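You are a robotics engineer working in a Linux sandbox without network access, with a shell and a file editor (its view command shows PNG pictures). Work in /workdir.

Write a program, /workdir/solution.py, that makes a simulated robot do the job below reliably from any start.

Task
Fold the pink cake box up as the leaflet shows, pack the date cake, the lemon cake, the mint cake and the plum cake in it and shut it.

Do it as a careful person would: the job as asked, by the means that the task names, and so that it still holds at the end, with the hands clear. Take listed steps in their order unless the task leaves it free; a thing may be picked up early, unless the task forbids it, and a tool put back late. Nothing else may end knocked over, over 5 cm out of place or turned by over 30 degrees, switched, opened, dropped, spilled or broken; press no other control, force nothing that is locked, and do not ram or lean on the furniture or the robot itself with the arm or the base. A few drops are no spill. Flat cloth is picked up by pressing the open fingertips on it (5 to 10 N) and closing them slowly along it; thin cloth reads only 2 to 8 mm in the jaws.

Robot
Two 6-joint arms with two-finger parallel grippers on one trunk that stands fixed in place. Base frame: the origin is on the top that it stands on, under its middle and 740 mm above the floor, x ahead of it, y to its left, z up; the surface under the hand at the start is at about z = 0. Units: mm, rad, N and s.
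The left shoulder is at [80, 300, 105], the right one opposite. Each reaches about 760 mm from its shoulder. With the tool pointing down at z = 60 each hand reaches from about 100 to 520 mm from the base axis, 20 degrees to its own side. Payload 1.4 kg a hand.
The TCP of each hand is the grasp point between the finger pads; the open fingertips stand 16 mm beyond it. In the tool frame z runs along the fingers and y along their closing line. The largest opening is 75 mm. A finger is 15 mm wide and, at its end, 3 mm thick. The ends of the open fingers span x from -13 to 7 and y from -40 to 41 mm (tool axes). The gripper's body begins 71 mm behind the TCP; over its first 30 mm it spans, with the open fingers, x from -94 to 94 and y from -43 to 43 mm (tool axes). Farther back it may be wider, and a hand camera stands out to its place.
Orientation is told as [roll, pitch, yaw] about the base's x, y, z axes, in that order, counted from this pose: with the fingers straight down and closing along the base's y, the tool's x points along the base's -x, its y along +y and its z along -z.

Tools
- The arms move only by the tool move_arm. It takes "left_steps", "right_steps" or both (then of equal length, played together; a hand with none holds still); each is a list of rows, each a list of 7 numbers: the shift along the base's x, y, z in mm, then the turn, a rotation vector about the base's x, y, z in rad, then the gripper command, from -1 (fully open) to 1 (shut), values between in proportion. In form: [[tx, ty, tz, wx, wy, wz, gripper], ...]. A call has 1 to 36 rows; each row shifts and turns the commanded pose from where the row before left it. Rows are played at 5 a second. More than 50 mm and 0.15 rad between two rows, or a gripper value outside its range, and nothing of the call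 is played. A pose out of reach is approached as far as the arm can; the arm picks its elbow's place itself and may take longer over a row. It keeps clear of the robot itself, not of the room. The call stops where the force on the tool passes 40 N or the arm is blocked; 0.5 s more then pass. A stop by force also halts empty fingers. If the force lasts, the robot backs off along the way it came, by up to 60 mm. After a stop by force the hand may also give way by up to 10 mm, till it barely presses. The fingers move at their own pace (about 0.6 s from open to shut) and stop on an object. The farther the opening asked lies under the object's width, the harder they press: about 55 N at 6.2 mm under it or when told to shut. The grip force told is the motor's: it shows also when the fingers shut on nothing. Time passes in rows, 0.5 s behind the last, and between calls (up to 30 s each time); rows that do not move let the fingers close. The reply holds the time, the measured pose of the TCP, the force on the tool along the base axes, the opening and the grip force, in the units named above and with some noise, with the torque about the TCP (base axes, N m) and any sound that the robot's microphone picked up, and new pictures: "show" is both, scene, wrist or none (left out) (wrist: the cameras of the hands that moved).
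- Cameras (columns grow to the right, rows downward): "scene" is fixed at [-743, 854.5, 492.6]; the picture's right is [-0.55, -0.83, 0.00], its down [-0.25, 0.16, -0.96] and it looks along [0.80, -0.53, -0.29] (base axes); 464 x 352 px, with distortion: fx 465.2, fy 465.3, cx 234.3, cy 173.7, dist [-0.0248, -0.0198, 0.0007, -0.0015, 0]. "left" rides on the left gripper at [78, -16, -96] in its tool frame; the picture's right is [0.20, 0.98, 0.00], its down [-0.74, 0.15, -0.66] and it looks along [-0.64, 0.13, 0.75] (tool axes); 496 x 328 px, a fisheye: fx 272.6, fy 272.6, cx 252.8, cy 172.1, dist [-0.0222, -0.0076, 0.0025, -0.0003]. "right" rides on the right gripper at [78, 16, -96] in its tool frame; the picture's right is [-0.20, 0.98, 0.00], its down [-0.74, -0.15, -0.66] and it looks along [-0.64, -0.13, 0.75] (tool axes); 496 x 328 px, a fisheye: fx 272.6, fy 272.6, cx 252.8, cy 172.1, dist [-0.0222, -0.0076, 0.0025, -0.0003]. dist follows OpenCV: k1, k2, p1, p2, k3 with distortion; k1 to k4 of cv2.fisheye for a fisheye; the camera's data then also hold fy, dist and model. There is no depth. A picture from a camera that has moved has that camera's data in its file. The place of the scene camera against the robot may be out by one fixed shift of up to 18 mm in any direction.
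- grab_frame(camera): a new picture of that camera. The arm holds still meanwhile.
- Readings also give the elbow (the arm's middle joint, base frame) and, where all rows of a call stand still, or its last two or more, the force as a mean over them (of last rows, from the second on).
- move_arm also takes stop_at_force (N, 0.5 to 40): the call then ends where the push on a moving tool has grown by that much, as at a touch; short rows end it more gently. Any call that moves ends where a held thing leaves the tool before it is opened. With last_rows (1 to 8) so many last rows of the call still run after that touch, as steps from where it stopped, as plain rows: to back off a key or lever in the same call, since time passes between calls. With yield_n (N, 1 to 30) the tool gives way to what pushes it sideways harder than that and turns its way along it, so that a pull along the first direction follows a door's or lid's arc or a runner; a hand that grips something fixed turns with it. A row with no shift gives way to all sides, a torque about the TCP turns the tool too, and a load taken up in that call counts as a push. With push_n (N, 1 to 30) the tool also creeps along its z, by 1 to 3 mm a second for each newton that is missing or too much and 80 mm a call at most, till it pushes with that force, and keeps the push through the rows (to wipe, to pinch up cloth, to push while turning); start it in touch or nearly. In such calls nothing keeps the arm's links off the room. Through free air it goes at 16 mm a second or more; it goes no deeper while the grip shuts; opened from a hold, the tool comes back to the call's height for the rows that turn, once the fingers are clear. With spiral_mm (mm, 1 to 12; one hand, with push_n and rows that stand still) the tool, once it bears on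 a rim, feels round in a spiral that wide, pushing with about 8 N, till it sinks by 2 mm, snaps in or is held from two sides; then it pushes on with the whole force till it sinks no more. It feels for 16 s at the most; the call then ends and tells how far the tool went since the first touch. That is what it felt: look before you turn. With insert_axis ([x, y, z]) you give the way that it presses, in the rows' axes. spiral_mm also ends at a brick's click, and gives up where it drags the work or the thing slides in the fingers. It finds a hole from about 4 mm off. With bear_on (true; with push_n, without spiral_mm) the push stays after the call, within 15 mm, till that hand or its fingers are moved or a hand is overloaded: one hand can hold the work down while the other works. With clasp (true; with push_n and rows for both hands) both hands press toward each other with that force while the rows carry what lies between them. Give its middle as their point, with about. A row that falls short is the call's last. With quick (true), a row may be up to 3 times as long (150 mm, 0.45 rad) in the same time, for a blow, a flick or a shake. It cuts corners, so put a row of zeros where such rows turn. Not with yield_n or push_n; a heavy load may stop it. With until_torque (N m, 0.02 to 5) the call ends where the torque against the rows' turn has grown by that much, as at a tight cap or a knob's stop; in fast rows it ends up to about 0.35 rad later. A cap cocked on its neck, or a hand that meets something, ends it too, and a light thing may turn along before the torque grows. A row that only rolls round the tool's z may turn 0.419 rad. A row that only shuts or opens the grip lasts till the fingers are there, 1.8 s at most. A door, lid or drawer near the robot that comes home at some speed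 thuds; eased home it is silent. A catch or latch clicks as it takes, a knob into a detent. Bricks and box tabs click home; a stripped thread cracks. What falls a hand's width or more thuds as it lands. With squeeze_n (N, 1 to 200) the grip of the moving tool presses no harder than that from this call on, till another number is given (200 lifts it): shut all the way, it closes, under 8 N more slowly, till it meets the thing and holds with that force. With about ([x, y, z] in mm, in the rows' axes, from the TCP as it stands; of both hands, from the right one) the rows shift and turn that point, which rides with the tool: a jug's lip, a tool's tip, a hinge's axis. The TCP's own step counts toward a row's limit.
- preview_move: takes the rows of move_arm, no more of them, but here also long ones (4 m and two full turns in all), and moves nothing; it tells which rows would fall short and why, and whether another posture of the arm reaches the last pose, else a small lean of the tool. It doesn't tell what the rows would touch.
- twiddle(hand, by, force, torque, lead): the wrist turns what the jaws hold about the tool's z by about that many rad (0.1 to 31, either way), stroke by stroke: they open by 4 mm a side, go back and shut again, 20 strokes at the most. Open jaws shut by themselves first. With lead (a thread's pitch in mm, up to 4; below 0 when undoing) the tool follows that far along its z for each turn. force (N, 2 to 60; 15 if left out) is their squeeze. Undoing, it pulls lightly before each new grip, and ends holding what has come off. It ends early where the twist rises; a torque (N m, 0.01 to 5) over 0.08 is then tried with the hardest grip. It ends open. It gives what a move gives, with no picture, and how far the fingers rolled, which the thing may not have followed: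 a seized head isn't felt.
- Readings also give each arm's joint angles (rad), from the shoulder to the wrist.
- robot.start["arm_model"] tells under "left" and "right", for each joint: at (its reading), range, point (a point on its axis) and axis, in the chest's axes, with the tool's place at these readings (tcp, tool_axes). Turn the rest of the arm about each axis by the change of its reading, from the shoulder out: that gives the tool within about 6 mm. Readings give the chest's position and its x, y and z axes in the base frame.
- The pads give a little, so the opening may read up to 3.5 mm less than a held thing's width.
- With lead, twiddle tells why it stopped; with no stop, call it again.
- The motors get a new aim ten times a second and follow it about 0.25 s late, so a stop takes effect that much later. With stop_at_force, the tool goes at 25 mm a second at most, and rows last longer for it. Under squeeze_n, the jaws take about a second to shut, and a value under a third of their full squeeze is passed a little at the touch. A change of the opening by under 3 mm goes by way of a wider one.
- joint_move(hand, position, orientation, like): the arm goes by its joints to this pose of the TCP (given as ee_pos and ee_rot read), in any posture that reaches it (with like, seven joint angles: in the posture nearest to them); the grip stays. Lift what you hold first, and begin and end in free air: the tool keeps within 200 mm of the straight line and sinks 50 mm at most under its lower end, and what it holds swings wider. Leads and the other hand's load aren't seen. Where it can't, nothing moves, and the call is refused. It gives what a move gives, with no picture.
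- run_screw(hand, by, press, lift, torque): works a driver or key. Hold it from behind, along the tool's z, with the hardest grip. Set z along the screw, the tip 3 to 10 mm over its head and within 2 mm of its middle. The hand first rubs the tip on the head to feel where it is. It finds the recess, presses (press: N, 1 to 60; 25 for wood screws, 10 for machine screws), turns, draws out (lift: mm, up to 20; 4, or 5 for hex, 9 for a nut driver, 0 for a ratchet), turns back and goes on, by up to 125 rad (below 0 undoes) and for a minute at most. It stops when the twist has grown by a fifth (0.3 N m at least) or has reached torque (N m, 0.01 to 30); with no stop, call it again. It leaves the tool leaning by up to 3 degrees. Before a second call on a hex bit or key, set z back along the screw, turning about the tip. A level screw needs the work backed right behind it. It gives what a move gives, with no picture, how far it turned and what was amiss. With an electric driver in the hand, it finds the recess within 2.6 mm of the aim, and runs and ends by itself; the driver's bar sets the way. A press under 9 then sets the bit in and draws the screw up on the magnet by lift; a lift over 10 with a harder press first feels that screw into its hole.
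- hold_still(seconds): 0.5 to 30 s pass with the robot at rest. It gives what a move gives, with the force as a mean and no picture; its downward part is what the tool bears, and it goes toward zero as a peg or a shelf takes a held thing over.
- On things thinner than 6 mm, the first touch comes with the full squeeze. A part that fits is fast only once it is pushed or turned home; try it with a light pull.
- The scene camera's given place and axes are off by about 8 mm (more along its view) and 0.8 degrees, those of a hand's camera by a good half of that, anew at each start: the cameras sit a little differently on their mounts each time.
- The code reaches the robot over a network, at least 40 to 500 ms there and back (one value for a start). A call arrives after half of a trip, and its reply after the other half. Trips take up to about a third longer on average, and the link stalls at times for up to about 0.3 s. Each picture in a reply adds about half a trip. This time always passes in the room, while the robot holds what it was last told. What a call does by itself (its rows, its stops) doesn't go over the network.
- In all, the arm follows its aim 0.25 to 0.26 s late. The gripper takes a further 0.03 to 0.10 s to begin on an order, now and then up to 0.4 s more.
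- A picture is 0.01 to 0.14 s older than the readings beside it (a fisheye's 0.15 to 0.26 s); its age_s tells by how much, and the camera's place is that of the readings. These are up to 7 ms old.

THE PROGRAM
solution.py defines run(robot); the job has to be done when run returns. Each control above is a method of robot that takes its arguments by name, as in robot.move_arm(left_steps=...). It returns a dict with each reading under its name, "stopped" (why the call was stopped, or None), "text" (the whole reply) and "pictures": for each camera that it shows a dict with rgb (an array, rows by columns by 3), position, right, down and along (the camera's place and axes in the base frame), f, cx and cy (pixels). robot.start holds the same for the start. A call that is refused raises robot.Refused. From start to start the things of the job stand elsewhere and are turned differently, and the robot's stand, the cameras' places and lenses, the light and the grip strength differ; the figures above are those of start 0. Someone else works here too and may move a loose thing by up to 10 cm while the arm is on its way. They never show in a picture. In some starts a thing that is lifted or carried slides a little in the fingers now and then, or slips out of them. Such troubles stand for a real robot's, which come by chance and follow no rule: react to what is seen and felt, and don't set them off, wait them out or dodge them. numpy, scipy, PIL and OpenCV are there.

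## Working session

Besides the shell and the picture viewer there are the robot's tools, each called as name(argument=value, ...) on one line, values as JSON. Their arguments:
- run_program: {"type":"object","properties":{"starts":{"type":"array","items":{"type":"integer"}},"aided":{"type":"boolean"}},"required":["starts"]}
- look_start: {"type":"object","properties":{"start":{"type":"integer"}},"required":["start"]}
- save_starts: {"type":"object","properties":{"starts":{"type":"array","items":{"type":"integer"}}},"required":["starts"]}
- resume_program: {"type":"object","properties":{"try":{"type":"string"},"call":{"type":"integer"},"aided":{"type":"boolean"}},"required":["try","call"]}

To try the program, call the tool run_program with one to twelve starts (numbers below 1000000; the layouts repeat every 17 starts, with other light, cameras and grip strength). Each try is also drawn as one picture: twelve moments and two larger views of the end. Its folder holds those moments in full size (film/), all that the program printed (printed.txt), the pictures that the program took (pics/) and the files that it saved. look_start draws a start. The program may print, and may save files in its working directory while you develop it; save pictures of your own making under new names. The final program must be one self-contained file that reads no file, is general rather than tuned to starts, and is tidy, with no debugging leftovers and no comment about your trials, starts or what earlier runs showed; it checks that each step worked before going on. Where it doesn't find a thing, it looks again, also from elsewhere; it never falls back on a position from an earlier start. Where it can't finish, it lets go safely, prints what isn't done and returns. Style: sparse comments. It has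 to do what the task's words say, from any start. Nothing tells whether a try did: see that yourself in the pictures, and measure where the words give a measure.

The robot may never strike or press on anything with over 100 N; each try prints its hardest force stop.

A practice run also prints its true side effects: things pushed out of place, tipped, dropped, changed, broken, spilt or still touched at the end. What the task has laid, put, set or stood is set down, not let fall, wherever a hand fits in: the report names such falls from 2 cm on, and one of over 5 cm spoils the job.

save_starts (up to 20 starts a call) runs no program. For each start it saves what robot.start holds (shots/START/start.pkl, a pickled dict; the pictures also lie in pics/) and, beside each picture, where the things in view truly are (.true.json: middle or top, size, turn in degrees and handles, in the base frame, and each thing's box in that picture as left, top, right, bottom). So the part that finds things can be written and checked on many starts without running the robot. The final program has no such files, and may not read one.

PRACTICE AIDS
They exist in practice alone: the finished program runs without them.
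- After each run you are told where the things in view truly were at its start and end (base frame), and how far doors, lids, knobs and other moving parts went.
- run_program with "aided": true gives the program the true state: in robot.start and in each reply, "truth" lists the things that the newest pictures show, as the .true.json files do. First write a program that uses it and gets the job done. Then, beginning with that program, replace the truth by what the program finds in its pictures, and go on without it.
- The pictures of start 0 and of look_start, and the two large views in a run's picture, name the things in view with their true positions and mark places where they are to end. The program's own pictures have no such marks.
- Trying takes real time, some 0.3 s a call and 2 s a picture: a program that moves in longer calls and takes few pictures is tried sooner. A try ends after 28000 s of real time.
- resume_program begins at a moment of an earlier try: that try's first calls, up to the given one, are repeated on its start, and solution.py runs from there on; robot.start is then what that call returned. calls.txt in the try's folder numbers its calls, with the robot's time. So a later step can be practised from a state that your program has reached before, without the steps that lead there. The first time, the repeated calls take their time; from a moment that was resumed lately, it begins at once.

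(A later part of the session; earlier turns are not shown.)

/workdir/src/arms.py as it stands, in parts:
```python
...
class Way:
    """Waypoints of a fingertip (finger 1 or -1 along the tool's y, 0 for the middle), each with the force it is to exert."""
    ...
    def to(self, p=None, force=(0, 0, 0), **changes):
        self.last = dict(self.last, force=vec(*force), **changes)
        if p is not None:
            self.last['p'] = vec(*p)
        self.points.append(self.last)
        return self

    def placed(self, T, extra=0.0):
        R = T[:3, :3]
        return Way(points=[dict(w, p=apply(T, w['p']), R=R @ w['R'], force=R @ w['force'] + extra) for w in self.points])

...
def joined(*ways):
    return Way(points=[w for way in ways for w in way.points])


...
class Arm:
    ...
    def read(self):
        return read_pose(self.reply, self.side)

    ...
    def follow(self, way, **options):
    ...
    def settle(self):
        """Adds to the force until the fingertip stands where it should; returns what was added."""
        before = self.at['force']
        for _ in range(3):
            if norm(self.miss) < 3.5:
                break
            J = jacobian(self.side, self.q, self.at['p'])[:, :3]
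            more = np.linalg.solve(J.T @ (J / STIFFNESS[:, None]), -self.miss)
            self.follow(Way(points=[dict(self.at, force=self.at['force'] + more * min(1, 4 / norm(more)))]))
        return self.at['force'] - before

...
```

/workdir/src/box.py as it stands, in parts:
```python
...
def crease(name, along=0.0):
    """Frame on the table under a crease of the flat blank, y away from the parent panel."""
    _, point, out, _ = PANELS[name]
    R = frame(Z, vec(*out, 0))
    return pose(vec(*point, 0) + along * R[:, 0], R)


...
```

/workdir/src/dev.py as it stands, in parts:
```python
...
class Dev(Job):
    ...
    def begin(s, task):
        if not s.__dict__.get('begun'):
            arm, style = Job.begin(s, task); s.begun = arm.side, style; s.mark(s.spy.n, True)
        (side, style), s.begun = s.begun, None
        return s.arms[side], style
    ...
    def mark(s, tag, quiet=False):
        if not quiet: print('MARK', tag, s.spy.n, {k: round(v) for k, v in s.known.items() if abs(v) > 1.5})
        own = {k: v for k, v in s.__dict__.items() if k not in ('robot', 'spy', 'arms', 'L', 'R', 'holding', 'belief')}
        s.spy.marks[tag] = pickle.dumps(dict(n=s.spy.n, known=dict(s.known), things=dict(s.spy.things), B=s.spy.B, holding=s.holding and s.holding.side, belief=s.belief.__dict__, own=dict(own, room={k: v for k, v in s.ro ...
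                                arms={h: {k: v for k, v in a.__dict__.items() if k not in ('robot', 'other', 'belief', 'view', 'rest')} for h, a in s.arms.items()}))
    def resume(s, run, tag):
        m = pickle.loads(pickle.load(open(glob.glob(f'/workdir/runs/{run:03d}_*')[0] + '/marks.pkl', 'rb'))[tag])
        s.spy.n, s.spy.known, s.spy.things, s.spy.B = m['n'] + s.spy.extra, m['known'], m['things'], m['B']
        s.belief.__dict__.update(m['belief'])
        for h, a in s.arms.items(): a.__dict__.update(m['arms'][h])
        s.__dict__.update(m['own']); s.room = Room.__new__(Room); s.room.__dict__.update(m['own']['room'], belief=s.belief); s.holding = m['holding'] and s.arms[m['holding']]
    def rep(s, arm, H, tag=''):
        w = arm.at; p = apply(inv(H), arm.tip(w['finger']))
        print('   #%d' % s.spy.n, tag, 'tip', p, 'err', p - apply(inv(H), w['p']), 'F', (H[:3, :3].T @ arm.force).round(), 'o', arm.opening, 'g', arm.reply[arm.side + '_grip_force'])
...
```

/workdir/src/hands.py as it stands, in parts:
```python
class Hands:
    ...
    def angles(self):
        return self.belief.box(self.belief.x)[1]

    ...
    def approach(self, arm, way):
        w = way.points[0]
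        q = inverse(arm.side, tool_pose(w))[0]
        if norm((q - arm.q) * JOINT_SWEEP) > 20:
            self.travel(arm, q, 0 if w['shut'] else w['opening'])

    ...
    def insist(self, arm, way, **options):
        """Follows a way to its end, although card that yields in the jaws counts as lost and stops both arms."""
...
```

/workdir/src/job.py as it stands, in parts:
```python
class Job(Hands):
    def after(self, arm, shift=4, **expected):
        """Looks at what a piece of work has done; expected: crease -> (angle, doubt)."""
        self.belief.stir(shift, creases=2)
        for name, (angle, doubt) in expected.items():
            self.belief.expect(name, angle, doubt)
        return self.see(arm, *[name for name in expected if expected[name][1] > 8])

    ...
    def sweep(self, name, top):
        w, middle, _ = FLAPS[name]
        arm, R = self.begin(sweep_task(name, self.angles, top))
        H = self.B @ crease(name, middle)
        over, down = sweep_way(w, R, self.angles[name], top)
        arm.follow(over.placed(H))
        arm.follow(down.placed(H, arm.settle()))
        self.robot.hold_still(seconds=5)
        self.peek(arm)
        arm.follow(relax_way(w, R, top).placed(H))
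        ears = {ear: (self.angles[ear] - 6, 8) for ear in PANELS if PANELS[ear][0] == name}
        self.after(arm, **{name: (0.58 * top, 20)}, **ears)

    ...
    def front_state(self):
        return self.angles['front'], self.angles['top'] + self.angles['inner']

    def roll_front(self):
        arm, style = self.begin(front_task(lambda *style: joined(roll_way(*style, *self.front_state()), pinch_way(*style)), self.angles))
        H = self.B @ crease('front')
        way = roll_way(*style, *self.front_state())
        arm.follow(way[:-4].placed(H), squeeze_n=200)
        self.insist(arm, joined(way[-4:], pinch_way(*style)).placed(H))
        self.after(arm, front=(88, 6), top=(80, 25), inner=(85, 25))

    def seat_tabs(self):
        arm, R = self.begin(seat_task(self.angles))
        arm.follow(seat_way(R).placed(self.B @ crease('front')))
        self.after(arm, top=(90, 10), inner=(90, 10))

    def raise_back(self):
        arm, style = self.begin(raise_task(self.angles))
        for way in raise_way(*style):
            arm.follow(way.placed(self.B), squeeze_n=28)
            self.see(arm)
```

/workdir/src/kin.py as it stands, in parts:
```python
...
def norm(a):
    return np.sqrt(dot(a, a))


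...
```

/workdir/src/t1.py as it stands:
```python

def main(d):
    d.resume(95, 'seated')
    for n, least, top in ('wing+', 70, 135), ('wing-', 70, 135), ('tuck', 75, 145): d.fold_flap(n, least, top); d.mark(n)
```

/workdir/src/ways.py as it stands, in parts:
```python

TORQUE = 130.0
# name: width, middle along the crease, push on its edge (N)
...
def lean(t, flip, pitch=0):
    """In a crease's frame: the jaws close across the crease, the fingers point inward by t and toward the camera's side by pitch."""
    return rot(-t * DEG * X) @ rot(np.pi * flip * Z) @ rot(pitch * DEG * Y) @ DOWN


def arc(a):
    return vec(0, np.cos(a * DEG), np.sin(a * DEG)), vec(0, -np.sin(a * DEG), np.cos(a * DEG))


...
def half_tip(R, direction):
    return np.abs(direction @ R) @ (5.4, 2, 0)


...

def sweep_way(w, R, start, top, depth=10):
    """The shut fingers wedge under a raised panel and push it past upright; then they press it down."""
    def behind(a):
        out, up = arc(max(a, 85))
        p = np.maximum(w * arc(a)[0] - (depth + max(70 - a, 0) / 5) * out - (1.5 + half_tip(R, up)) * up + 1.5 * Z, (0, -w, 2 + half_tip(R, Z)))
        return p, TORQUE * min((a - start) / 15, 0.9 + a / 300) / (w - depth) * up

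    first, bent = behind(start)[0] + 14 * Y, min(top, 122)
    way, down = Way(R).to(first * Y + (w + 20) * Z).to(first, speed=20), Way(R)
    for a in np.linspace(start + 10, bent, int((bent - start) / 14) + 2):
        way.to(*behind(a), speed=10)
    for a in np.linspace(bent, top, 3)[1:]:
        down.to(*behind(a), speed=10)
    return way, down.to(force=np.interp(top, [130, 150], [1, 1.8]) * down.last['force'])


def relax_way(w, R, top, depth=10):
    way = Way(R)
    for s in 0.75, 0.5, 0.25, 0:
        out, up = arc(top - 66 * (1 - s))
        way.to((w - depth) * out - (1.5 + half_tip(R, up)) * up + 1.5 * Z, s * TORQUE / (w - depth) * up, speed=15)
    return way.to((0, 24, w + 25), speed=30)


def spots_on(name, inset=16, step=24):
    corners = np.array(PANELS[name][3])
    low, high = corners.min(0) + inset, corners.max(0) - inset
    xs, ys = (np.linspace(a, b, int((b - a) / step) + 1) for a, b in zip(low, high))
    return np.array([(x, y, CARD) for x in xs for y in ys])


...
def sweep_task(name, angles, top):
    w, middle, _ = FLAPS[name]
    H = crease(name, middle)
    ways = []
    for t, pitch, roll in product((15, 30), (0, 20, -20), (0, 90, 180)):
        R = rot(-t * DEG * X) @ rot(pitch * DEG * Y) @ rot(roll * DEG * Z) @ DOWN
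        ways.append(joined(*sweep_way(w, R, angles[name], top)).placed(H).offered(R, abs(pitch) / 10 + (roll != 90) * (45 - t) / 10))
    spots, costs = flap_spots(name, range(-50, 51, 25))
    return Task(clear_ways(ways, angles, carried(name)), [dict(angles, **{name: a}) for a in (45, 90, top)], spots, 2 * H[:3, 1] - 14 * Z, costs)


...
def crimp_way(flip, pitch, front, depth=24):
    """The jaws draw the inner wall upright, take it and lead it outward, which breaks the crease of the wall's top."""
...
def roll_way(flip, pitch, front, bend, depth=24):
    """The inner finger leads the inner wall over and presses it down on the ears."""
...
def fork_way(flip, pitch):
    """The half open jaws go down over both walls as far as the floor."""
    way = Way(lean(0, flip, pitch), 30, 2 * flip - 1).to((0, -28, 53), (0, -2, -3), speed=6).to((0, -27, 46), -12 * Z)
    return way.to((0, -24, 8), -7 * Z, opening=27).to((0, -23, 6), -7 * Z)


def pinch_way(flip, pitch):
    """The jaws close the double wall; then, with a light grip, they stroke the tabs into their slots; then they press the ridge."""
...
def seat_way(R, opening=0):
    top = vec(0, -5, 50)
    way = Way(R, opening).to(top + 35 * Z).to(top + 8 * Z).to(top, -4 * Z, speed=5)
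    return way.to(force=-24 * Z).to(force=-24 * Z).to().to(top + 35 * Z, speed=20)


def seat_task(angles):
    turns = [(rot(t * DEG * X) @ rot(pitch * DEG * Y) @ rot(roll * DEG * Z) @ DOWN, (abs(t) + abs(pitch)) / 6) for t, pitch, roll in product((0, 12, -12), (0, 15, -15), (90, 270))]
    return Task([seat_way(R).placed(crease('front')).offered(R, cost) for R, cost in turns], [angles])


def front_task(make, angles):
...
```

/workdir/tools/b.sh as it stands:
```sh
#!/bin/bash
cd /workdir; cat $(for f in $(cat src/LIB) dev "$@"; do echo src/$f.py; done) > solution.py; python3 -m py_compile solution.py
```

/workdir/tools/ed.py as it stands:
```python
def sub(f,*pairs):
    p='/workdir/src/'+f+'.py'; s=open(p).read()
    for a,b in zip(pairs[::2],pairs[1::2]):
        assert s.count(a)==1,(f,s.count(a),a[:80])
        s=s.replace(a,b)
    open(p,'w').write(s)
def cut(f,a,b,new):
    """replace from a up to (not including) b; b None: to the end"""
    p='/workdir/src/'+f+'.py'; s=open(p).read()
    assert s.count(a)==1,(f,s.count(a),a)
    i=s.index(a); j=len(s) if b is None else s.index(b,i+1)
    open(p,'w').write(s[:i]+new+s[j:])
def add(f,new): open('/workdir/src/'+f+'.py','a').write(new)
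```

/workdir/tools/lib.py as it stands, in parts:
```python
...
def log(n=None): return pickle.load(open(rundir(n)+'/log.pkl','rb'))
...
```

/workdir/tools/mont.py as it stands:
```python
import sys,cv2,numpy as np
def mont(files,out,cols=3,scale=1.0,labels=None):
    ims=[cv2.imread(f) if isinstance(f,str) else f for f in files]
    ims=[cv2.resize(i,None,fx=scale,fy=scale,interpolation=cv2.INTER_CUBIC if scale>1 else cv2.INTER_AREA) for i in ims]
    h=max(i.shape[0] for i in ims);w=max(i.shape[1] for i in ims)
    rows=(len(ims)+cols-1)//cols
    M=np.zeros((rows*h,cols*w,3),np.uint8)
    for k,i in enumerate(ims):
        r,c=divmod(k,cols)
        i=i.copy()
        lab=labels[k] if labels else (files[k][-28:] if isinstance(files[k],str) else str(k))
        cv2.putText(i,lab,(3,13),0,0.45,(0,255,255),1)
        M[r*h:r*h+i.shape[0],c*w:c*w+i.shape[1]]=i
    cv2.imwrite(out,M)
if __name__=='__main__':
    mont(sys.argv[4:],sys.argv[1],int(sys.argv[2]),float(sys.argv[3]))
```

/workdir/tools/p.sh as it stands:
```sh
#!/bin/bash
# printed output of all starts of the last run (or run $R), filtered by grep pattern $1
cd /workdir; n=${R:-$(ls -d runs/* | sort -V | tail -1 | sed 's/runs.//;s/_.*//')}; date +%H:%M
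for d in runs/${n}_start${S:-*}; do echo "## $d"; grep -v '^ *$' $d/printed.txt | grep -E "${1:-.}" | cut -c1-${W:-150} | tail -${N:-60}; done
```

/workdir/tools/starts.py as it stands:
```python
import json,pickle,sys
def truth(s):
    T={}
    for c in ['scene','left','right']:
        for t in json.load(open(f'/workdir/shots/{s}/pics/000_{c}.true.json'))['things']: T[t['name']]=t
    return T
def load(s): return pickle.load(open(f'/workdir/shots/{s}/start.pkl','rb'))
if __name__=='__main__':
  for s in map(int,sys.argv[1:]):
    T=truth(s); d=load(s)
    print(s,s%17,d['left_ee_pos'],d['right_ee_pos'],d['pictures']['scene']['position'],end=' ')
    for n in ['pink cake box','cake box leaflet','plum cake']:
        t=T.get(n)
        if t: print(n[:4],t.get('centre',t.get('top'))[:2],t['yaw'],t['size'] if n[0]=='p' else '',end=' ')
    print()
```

```bash
cd /workdir && tools/p.sh
```

```text
03:55
## runs/096_start1
slide (344,156,40) left None 25 
   #193 see l 0.86 h0.3 (345,159,41) d(-4,2,-0.9)
plan (341,158,40) left z[-0.4  0.1 -0.9] x[-0.9 -0.1  0.4] 12 15 hold [-230.    -7.5    3. ] [-0.2  0.3 -0.9]
   #197 see l 0.81 h0.2 (345,159,41) d(-5,2,-0.6)
   #201 see l 0.80 h0.9 (345,159,41) d(-4,3,-0.4) wing+ 10(-2~4)
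   #205 see l 0.78 h0.3 (345,159,41) d(-5,2,-0.6) wing+ 48(+1~1)
slide (366,149,51) left None 25 
   #209 see l 0.81 h0.3 (368,153,51) d(-4,2,-0.9)
plan (364,151,50) right z[ 0.  -0.3 -1. ] x[-0.  -1.   0.3] 24 hold [-180.    12.5    3. ] [-0.1 -0.5 -0.8]
   #214 see r 0.85 h0.3 (368,153,51) d(-3,5,-0.7)
   #221 truth wing+:117
   #223 see r 0.87 h0.3 (368,153,51) d(-2,5,-0.6) wing+ 69(+2~1)
MARK wing+ 223 {'fear+': 90, 'front': 89, 'top': 87, 'inner': 92, 'side+': 89, 'fear-': 90, 'bear+': 95, 'side-': 89, 'bear-': 87, 'wing+': 69}
plan (363,154,50) right z[-0.5  0.1 -0.9] x[ 0.9  0.1 -0.5] 14 23 hold [-230.    27.5    3. ] [-0.1 -0.5 -0.8]
   #229 see r 0.80 h0.5 (368,153,51) d(-7,-1,-0.8)
   #233 see r 0.81 h0.8 (368,153,51) d(-7,-2,-0.7) wing- 11(-3~3)
   #237 see r 0.81 h0.8 (368,153,51) d(-7,-2,-0.8) wing- 21(-3~3)
   #241 see r 0.76 h0.7 (368,153,51) d(-7,-2,-0.9) bear- 87(+6~3) wing- 46(-1~2)
slide (327,172,49) left None 25 
   #245 see l 0.89 h0.3 (331,175,49) d(-2,1,-0.3) bear- 87(+6~3)
plan (329,174,49) right z[ 0.  -0.3 -1. ] x[ 1. -0.  0.] 22 hold [-205.     7.5    3. ] [ 0.2 -0.4 -0.9]
   #249 see r 0.83 h0.4 (332,174,49) d(-4,1,-0.4) bear- 87(+5~2)
   #254 truth wing-:133
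   #256 see r 0.68 h0.4 (332,174,49) d(-3,1,-0.7) wing- 78(-1~1)
MARK wing- 256 {'fear+': 90, 'front': 89, 'top': 87, 'inner': 92, 'side+': 89, 'fear-': 90, 'bear+': 95, 'side-': 89, 'bear-': 87, 'wing+': 68, 'wing-
plan (330,173,48) right z[ 0.4  0.1 -0.9] x[ 0.9 -0.1  0.4] 12 12 hold [-192.    0.    3.] [ 0.1 -0.2 -1. ]
   #262 see r 0.84 h0.3 (333,173,49) d(-2,3,-0.4)
   #266 see r 0.90 h0.7 (333,173,49) d(-4,3,-0.3) tuck 6(+8~3)
   #270 see r 0.90 h0.3 (333,173,49) d(-4,3,-0.3) tuck 52(+2~1)
slide (378,192,50) left None 25 
   #274 see l 0.83 h0.3 (380,193,50) d(-3,1,-0.1)
plan (377,191,50) right z[ 0.  -0.3 -1. ] x[-1.  0.  0.] 22 hold [-212.   -0.    3.] [-0.2 -0.4 -0.9]
   #278 see r 0.41 h4.2 (379,193,50) d(-3,1,-0.1)
   #280 see r 0.81 h0.4 (379,193,50) d(-3,-0,-0.4) bear+ 95(+6~4)
   #288 truth tuck:57
   #290 see r 0.74 h0.5 (379,193,50) d(-3,2,-0.4) tuck 57(+1~2) bear+ 95(+6~4)
plan (376,192,50) right z[ 0.  -0.3 -1. ] x[-1.  0.  0.] 22 hold [-212.   -0.    3.] [-0.2 -0.4 -0.9]
   #294 see r 0.57 h4.1 (379,193,50) d(-3,2,-0.4) bear+ 95(+6~4)
   #296 see r 0.77 h0.3 (379,193,50) d(-3,1,-0.2) bear+ 95(+6~3)
   #305 see r 0.68 h0.5 (379,193,50) d(-3,2,-0.3) tuck 57(+1~2) bear+ 95(+6~4) bear- 87(+5~5)
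plan (375,192,50) right z[ 0.  -0.3 -1. ] x[-1.  0.  0.] 22 hold [-212.   -0.    3.] [-0.2 -0.4 -0.9]
   #309 see r 0.56 h4.1 (379,193,50) d(-3,2,-0.3) bear+ 95(+6~4) bear- 87(+5~5)
   #311 see r 0.85 h0.2 (379,193,50) d(-4,3,-0.1) bear+ 95(+6~3) bear- 87(+5~5)
   #320 see r 0.28 h5.0 (379,193,50) d(-4,3,-0.1) tuck 58(+26~20) bear+ 95(+6~4) bear- 87(+5~5)
   #322 see r 0.90 h0.2 (379,193,50) d(-3,-2,-0.5) tuck 58(+0~0) bear+ 95(+7~4) bear- 87(+6~5)
plan (379,189,50) right z[ 0.  -0.3 -1. ] x[-1.  0.  0.] 22 hold [-212.    0.    3.] [-0.2 -0.4 -0.9]
   #327 see r 0.56 h4.1 (379,193,50) d(-3,-2,-0.5) bear+ 95(+7~4) bear- 87(+6~5)
   #329 see r 0.82 h0.3 (379,193,50) d(-4,-0,-0.7) bear+ 95(+7~4) bear- 87(+6~5)
   #336 truth box (379,192,50)
   #338 see r 0.43 h5.0 (379,192,50) d(-3,0,-0.7) tuck 58(+26~20) bear+ 95(+7~4) bear- 87(+6~6)
   #340 see r 0.24 h9.1 (379,192,50) d(-3,0,-0.7) tuck 58(+26~20) bear+ 95(+7~5) bear- 87(+6~6)
   #342 see r 0.90 h0.2 (379,192,50) d(-3,-2,-0.6) tuck 58(+0~0) bear+ 95(+8~5) bear- 87(+6~6)
plan (379,188,49) right z[ 0.  -0.3 -1. ] x[-1.  0.  0.] 22 hold [-212.   -0.    3.] [-0.2 -0.4 -0.9]
   #348 see r 0.57 h4.1 (379,192,50) d(-3,-2,-0.6) bear+ 95(+8~5) bear- 87(+6~6)
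   #350 see r 0.78 h0.2 (379,192,50) d(-4,-1,-0.5) bear+ 95(+9~3) bear- 87(+6~6)
   #359 see r 0.48 h5.0 (379,192,50) d(-4,-1,-0.5) tuck 58(+26~20) bear+ 95(+9~4) bear- 87(+6~7)
   #361 see r 0.65 h0.4 (379,192,50) d(-4,-1,-0.3) tuck 58(+1~1) bear+ 95(+9~4) bear- 87(+7~5)
MARK tuck 361 {'fear+': 90, 'front': 89, 'top': 87, 'inner': 92, 'side+': 89, 'fear-': 90, 'bear+': 95, 'side-': 89, 'bear-': 87, 'wing+': 68, 'wing-'
```

```bash
cd /workdir && cat > /tmp/a.py <<'E'
exec(open('tools/lib.py').read())
L=log(96)
ims=[]
for r in L:
    if 280<=r['n']<=289:
        if 'right_ee_pos' in r: print(r['n'],r['call'],np.round(r['right_ee_pos']),np.round(r['right_ft_force']),np.round(r['left_ft_force']))
        elif r.get('pictures'): ims.append(list(r['pictures'].values())[0]['rgb'])
for r in L:
    if r['n'] in (278,221): ims.append(list(r['pictures'].values())[0]['rgb'])
cv2.imwrite('view/a.png',np.hstack(ims[1:])[...,::-1])
E
python3 /tmp/a.py
```

```text
281 move_arm [153. -59.  78.] [-1.  2.  0.] [ 2.  2. 20.]
282 move_arm [198.   9.  55.] [-1. -0.  0.] [ 2.  2. 19.]
283 move_arm [189. -10.  47.] [1. 1. 0.] [ 2.  2. 20.]
284 move_arm [185. -21.  44.] [1. 1. 0.] [ 2.  2. 20.]
285 move_arm [187. -18.  48.] [ 1.  1. -0.] [ 3.  2. 19.]
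286 move_arm [191. -12.  31.] [-1. -1.  0.] [ 2.  3. 19.]
287 hold_still [192. -12.  31.] [-1. -1.  0.] [ 2.  2. 20.]
289 move_arm [160. -44.  83.] [ 0. -0. -2.] [ 2.  2. 20.]
```

View /workdir/view/a.png

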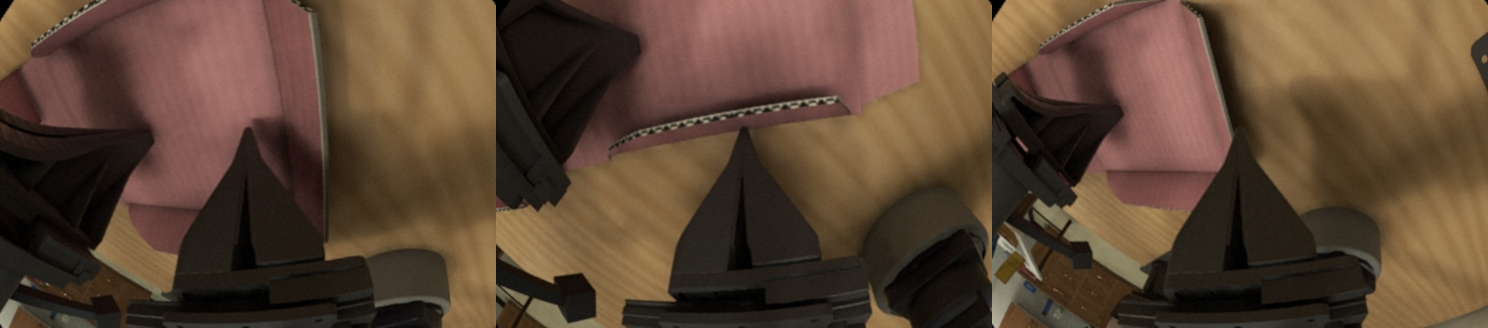

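```bash
cd /workdir && python3 - <<'E'
exec(open('tools/ed.py').read())
cut('ways',"def sweep_way(","\n\ndef spots_on",'''def sweep_way(w, R, start, top):
    """The shut fingers wedge under a raised panel, push it past upright and press it down, stage by stage; then they let it rise."""
    def behind(a, strain):
        out, up = arc(max(a, 85))
        p = w * arc(a)[0] - (13 + max(70 - a, 0) / 8) * out - (1.5 + half_tip(R, up)) * up + 1.5 * Z
        return np.maximum(p, (0, -w, 2 + half_tip(R, Z))), min(SPRING * strain, TORQUE) * w / 48 / (w - 13) * up

    first = behind(start, 0)[0] + 14 * Y
    stages, back = [Way(R).to(first * Y + (w + 20) * Z).to(first, speed=20), Way(R), Way(R)], Way(R)
    for way, low, high in zip(stages, (start, 100, 50 + top / 2), (100, 50 + top / 2, top)):
        for a in np.linspace(low, high, int((high - low) / 14) + 2)[1:]:
            way.to(*behind(a, a - start), speed=10)
    for strain in 45, 30, 15, 0:
        back.to(*behind(top - 64 + strain, strain), speed=15)
    return stages, back.to((0, 24, w + 25), speed=30)
''')
sub('ways',"TORQUE = 130.0","SPRING, TORQUE = 2.6, 190.0","joined(*sweep_way(w, R, angles[name], top))","joined(*sweep_way(w, R, angles[name], top)[0])")
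sub('job',"""        over, down = sweep_way(w, R, self.angles[name], top)
        arm.follow(over.placed(H))
        arm.follow(down.placed(H, arm.settle()))
""","""        (stages, back), extra = sweep_way(w, R, self.angles[name], top), 0
        for stage in stages:
            arm.follow(stage.placed(H, extra))
            self.rep(arm, H)
            extra = extra + arm.settle()
""","""        arm.follow(relax_way(w, R, top).placed(H))
""","""        self.rep(arm, H)
        arm.follow(back.placed(H))
""")
sub('arms',"if norm(self.miss) < 3.5:","if norm(self.miss) < 2.5:")
cut('job',"    def roll_front(self):","    def raise_back",'''    def roll_front(self):
        front, bend = self.front_state()

        def whole(*style):
            first = [roll_way(*style, front, bend)] if bend > 15 else [crimp_way(*style, front), roll_way(*style, 32, 35)]
            return joined(*first, fork_way(*style), seat_way(lean(0, *style)))

        arm, style = self.begin(front_task(whole, self.angles))
        if bend <= 15:
            self.insist(arm, crimp_way(*style, front).placed(self.B @ crease('front')), squeeze_n=28)
            self.after(arm, front=(33, 12), top=(32, 15))
            self.approach(arm, roll_way(*style, *self.front_state()).placed(self.B @ crease('front')))
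        H = self.B @ crease('front')
        arm.follow(roll_way(*style, *self.front_state()).placed(H), squeeze_n=200)
        self.robot.hold_still(seconds=30)
        close, stroke, leave = pinch_way(*style)
        self.insist(arm, joined(fork_way(*style), close).placed(H))
        for _ in range(3):
            if arm.opening > 10.5:
                self.insist(arm, joined(fork_way(*style)[-1:], close).placed(H))
        self.insist(arm, stroke.placed(H), squeeze_n=6)
        self.insist(arm, leave.placed(H))
        self.insist(arm, seat_way(lean(0, *style), 6).placed(H), squeeze_n=200)

    def seat_tabs(self):
        arm, R = self.begin(seat_task(self.angles))
        arm.follow(seat_way(R).placed(self.B @ crease('front')))
        self.after(arm, top=(90, 10), inner=(90, 10))

''')
open('src/t1.py','w').write('''
def main(d):
    d.resume(96, 280)
    d.sweep('tuck', 145); d.mark('tuck')
''')
E
tools/b.sh t1
```

```text
(no output)
```

resume_program(try="096_start1", call=280, aided=true)

```text
start 1: the program ran to its end; ended at 819 s after 0 calls; force stops 0; side effects: cake box lid is still touched; picture: runs/097_start1/film.png
truly, at the start (base frame, mm): pink cake box middle [316.0, 192.0, 2.0], turned 103.0 degrees; date cake middle [674.0, 112.0, 20.0], turned 104.0 degrees; pink cake box inside top [314.0, 192.0, 3.0], turned 103.0 degrees; lemon cake middle [659.0, 201.0, 20.0], turned 100.0 degrees; mint cake middle [570.0, 185.0, 20.0], turned 104.0 degrees; plum cake middle [585.0, 97.0, 20.0], turned 92.0 degrees; pink cake box right front ear middle [402.0, 320.0, 2.0], turned to -0.0 degrees (shut 90.0, open 0.0); pink cake box front wall middle [424.0, 217.0, 2.0], turned to -0.0 degrees (shut 90.0, open 0.0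); pink cake box wall top middle [451.0, 223.0, 2.0], turned to -0.0 degrees (shut 90.0, open 0.0); pink cake box inner wall middle [477.0, 230.0, 2.0], turned to 0.0 degrees (shut 90.0, open 0.0); pink cake box right side middle [292.0, 295.0, 2.0], turned to 0.0 degrees (shut 90.0, open 0.0); pink cake box left front ear middle [449.0, 115.0, 2.0], turned to -0.0 degrees (shut 90.0, open 0.0); pink cake box right back ear middle [185.0, 270.0, 2.0], turned to 0.0 degrees (shut 90.0, open 0.0); pink cake box left side middle [340.0, 89.0, 2.0], turned to 0.0 degrees (shut 90.0, open 0.0); cake box leaflet middle [601.0, -169.0, 133.0], turned 166.0 degrees; pink cake box back wall middle [208.0, 167.0, 2.0], turned to -0.0 degrees (shut 90.0, open 0.0)
truly, at the end (base frame, mm): pink cake box middle [379.0, 193.0, 2.0], turned 140.0 degrees; date cake middle [674.0, 112.0, 20.0], turned 104.0 degrees; pink cake box inside top [378.0, 192.0, 3.0], turned 140.0 degrees; lemon cake middle [659.0, 201.0, 20.0], turned 100.0 degrees; mint cake middle [570.0, 185.0, 20.0], turned 104.0 degrees; plum cake middle [585.0, 97.0, 20.0], turned 92.0 degrees; pink cake box lid middle [241.0, 27.0, 1.0], turned to 0.1 degrees (shut 90.0, open 0.0); pink cake box right lid wing middle [175.0, 78.0, 19.0], turned to 68.5 degrees (shut 90.0, open 0.0); pink cake box left lid wing middle [302.0, -28.0, 20.0], turned to 77.7 degrees (shut 90.0, open 0.0); pink cake box back wall middle [309.0, 108.0, 2.0], turned to -0.2 degrees (shut 90.0, open 0.0); pink cake box lid flap middle [182.0, -45.0, 17.0], turned to 51.6 degrees (shut 90.0, open 0.0); pink cake box left back ear middle [368.0, 93.0, 26.0], turned to 87.1 degrees (shut 90.0, open 0.0); pink cake box right back ear middle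 [286.0, 166.0, 26.0], turned to 95.1 degrees (shut 90.0, open 0.0); pink cake box right side middle [316.0, 245.0, 26.0], turned to 89.0 degrees (shut 90.0, open 0.0); pink cake box left side middle [443.0, 141.0, 26.0], turned to 89.0 degrees (shut 90.0, open 0.0); pink cake box inner wall middle [430.0, 254.0, 26.0], turned to 91.8 degrees (shut 90.0, open 0.0)
truly, parts that move: pink cake box right front ear turns from 90 (shut) to 0 (open) degrees: -0 at the start, -0 to 89.6 on the way, 89.6 at the end; pink cake box front wall turns from 90 (shut) to 0 (open) degrees: -0 at the start, -0 to 89.4 on the way, 89.4 at the end; pink cake box wall top turns from 90 (shut) to 0 (open) degrees: -0 at the start, -0 to 87.4 on the way, 87.4 at the end; pink cake box inner wall turns from 90 (shut) to 0 (open) degrees: 0 at the start, 0 to 91.8 on the way, 91.8 at the end; pink cake box right side turns from 90 (shut) to 0 (open) degrees: 0 at the start, 0 to 89.1 on the way, 89 at the end; pink cake box left front ear turns from 90 (shut) to 0 (open) degrees: -0 at the start, -0 to 89.6 on the way, 89.6 at the end; pink cake box right back ear turns from 90 (shut) to 0 (open) degrees: 0 at the start, 0 to 95.2 on the way, 95.1 at the end; pink cake box left side turns from 90 (shut) to 0 (open) degrees: 0 at the start, 0 to 89.1 on the way, 89 at the end
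```

```bash
cd /workdir && tools/p.sh
```

```text
04:02
## runs/097_start1
Traceback (most recent call last):
  File "solution.py", line 1720, in run
    try: main(d)
         ~~~~^^^
  File "solution.py", line 1726, in main
    d.resume(96, 280)
    ~~~~~~~~^^^^^^^^^
  File "solution.py", line 1698, in resume
    m = pickle.loads(pickle.load(open(glob.glob(f'/workdir/runs/{run:03d}_*')[0] + '/marks.pkl', 'rb'))[tag])
                     ~~~~~~~~~~~~~~~~~~~~~~~~~~~~~~~~~~~~~~~~~~~~~~~~~~~~~~~~~~~~~~~~~~~~~~~~~~~~~~~~~~^^^^^
KeyError: 280
```

```bash
cd /workdir && wc -l src/*.py && cat src/job.py && cat src/t1.py
```

```text
  211 src/arms.py
   64 src/box.py
   68 src/cam.py
  110 src/dev.py
  174 src/hands.py
  108 src/job.py
  170 src/kin.py
  209 src/plan.py
   61 src/prim.py
  119 src/room.py
  238 src/see.py
    4 src/t1.py
   37 src/t2.py
  252 src/ways.py
 1825 total


class Job(Hands):
    def after(self, arm, shift=4, **expected):
        """Looks at what a piece of work has done; expected: crease -> (angle, doubt)."""
        self.belief.stir(shift, creases=2)
        for name, (angle, doubt) in expected.items():
            self.belief.expect(name, angle, doubt)
        return self.see(arm, *[name for name in expected if expected[name][1] > 8])

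    def nudge(self, arm, H, down, against):
        """Brings a pad against a flat panel's edge; returns the crease's frame as the finger has felt it."""
        self.approach(arm, down.placed(H))
        arm.follow(down.placed(H))
        H = pose(np.clip(arm.miss[2], -8, 8) * Z) @ H
        arm.follow(against.placed(H))
        return pose(np.clip(arm.miss, -8, 8)) @ H

    def pry(self, name):
        w, middle, _ = FLAPS[name]
        arm, (R, push) = self.begin(pry_task(name, self.angles))
        for _ in range(3):
            H = self.nudge(arm, self.B @ crease(name, middle), *nudge_way(w, R, push))
            arm.follow(pry_way(w, R, push).placed(H))
            self.after(arm, **{name: (20, 20)}, **({'top': (8, 10)} if name == 'front' else {}))
            if self.gapes(name):
                break

    def gapes(self, name):
        if name == 'front':
            return front_edge(*self.front_state())[2] > 28
        return FLAPS[name][0] * np.sin(min(self.angles[name], 90) * DEG) > 17

    def sweep(self, name, top):
        w, middle, _ = FLAPS[name]
        arm, R = self.begin(sweep_task(name, self.angles, top))
        H = self.B @ crease(name, middle)
        (stages, back), extra = sweep_way(w, R, self.angles[name], top), 0
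        for stage in stages:
            arm.follow(stage.placed(H, extra))
            self.rep(arm, H)
            extra = extra + arm.settle()
        self.robot.hold_still(seconds=5)
        self.peek(arm)
        self.rep(arm, H)
        arm.follow(back.placed(H))
        ears = {ear: (self.angles[ear] - 6, 8) for ear in PANELS if PANELS[ear][0] == name}
        self.after(arm, **{name: (0.58 * top, 20)}, **ears)

    def fold_flap(self, name, least, top):
        for attempt in range(5):
            if self.angles[name] >= least:
                return
            if not self.gapes(name):
                self.pry(name)
            if self.gapes(name):
                self.sweep(name, top)

    def fold_ear(self, name):
        side = PANELS[name][0]
        for attempt in range(4):
            arm, style = self.begin(ear_task(name, self.angles))
            there, back = ear_way(name, *style)
            arm.follow(there.placed(self.B), squeeze_n=28)
            self.robot.hold_still(seconds=4)
            self.peek(arm)
            arm.follow(back.placed(self.B))
            self.after(arm, 10, **{name: (0.58 * style[2], 20), side: (self.angles[side], 6)})
            if self.angles[name] > (80 if name[0] == 'f' else 87):
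                break

    def front_state(self):
        return self.angles['front'], self.angles['top'] + self.angles['inner']

    def roll_front(self):
        front, bend = self.front_state()

        def whole(*style):
            first = [roll_way(*style, front, bend)] if bend > 15 else [crimp_way(*style, front), roll_way(*style, 32, 35)]
            return joined(*first, fork_way(*style), seat_way(lean(0, *style)))

        arm, style = self.begin(front_task(whole, self.angles))
        if bend <= 15:
            self.insist(arm, crimp_way(*style, front).placed(self.B @ crease('front')), squeeze_n=28)
            self.after(arm, front=(33, 12), top=(32, 15))
            self.approach(arm, roll_way(*style, *self.front_state()).placed(self.B @ crease('front')))
        H = self.B @ crease('front')
        arm.follow(roll_way(*style, *self.front_state()).placed(H), squeeze_n=200)
        self.robot.hold_still(seconds=30)
        close, stroke, leave = pinch_way(*style)
        self.insist(arm, joined(fork_way(*style), close).placed(H))
        for _ in range(3):
            if arm.opening > 10.5:
                self.insist(arm, joined(fork_way(*style)[-1:], close).placed(H))
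        self.insist(arm, stroke.placed(H), squeeze_n=6)
        self.insist(arm, leave.placed(H))
        self.insist(arm, seat_way(lean(0, *style), 6).placed(H), squeeze_n=200)

    def seat_tabs(self):
        arm, R = self.begin(seat_task(self.angles))
        arm.follow(seat_way(R).placed(self.B @ crease('front')))
        self.after(arm, top=(90, 10), inner=(90, 10))

    def raise_back(self):
        arm, style = self.begin(raise_task(self.angles))
        for way in raise_way(*style):
            arm.follow(way.placed(self.B), squeeze_n=28)
            self.see(arm)

def main(d):
    d.resume(96, 280)
    d.sweep('tuck', 145); d.mark('tuck')
```

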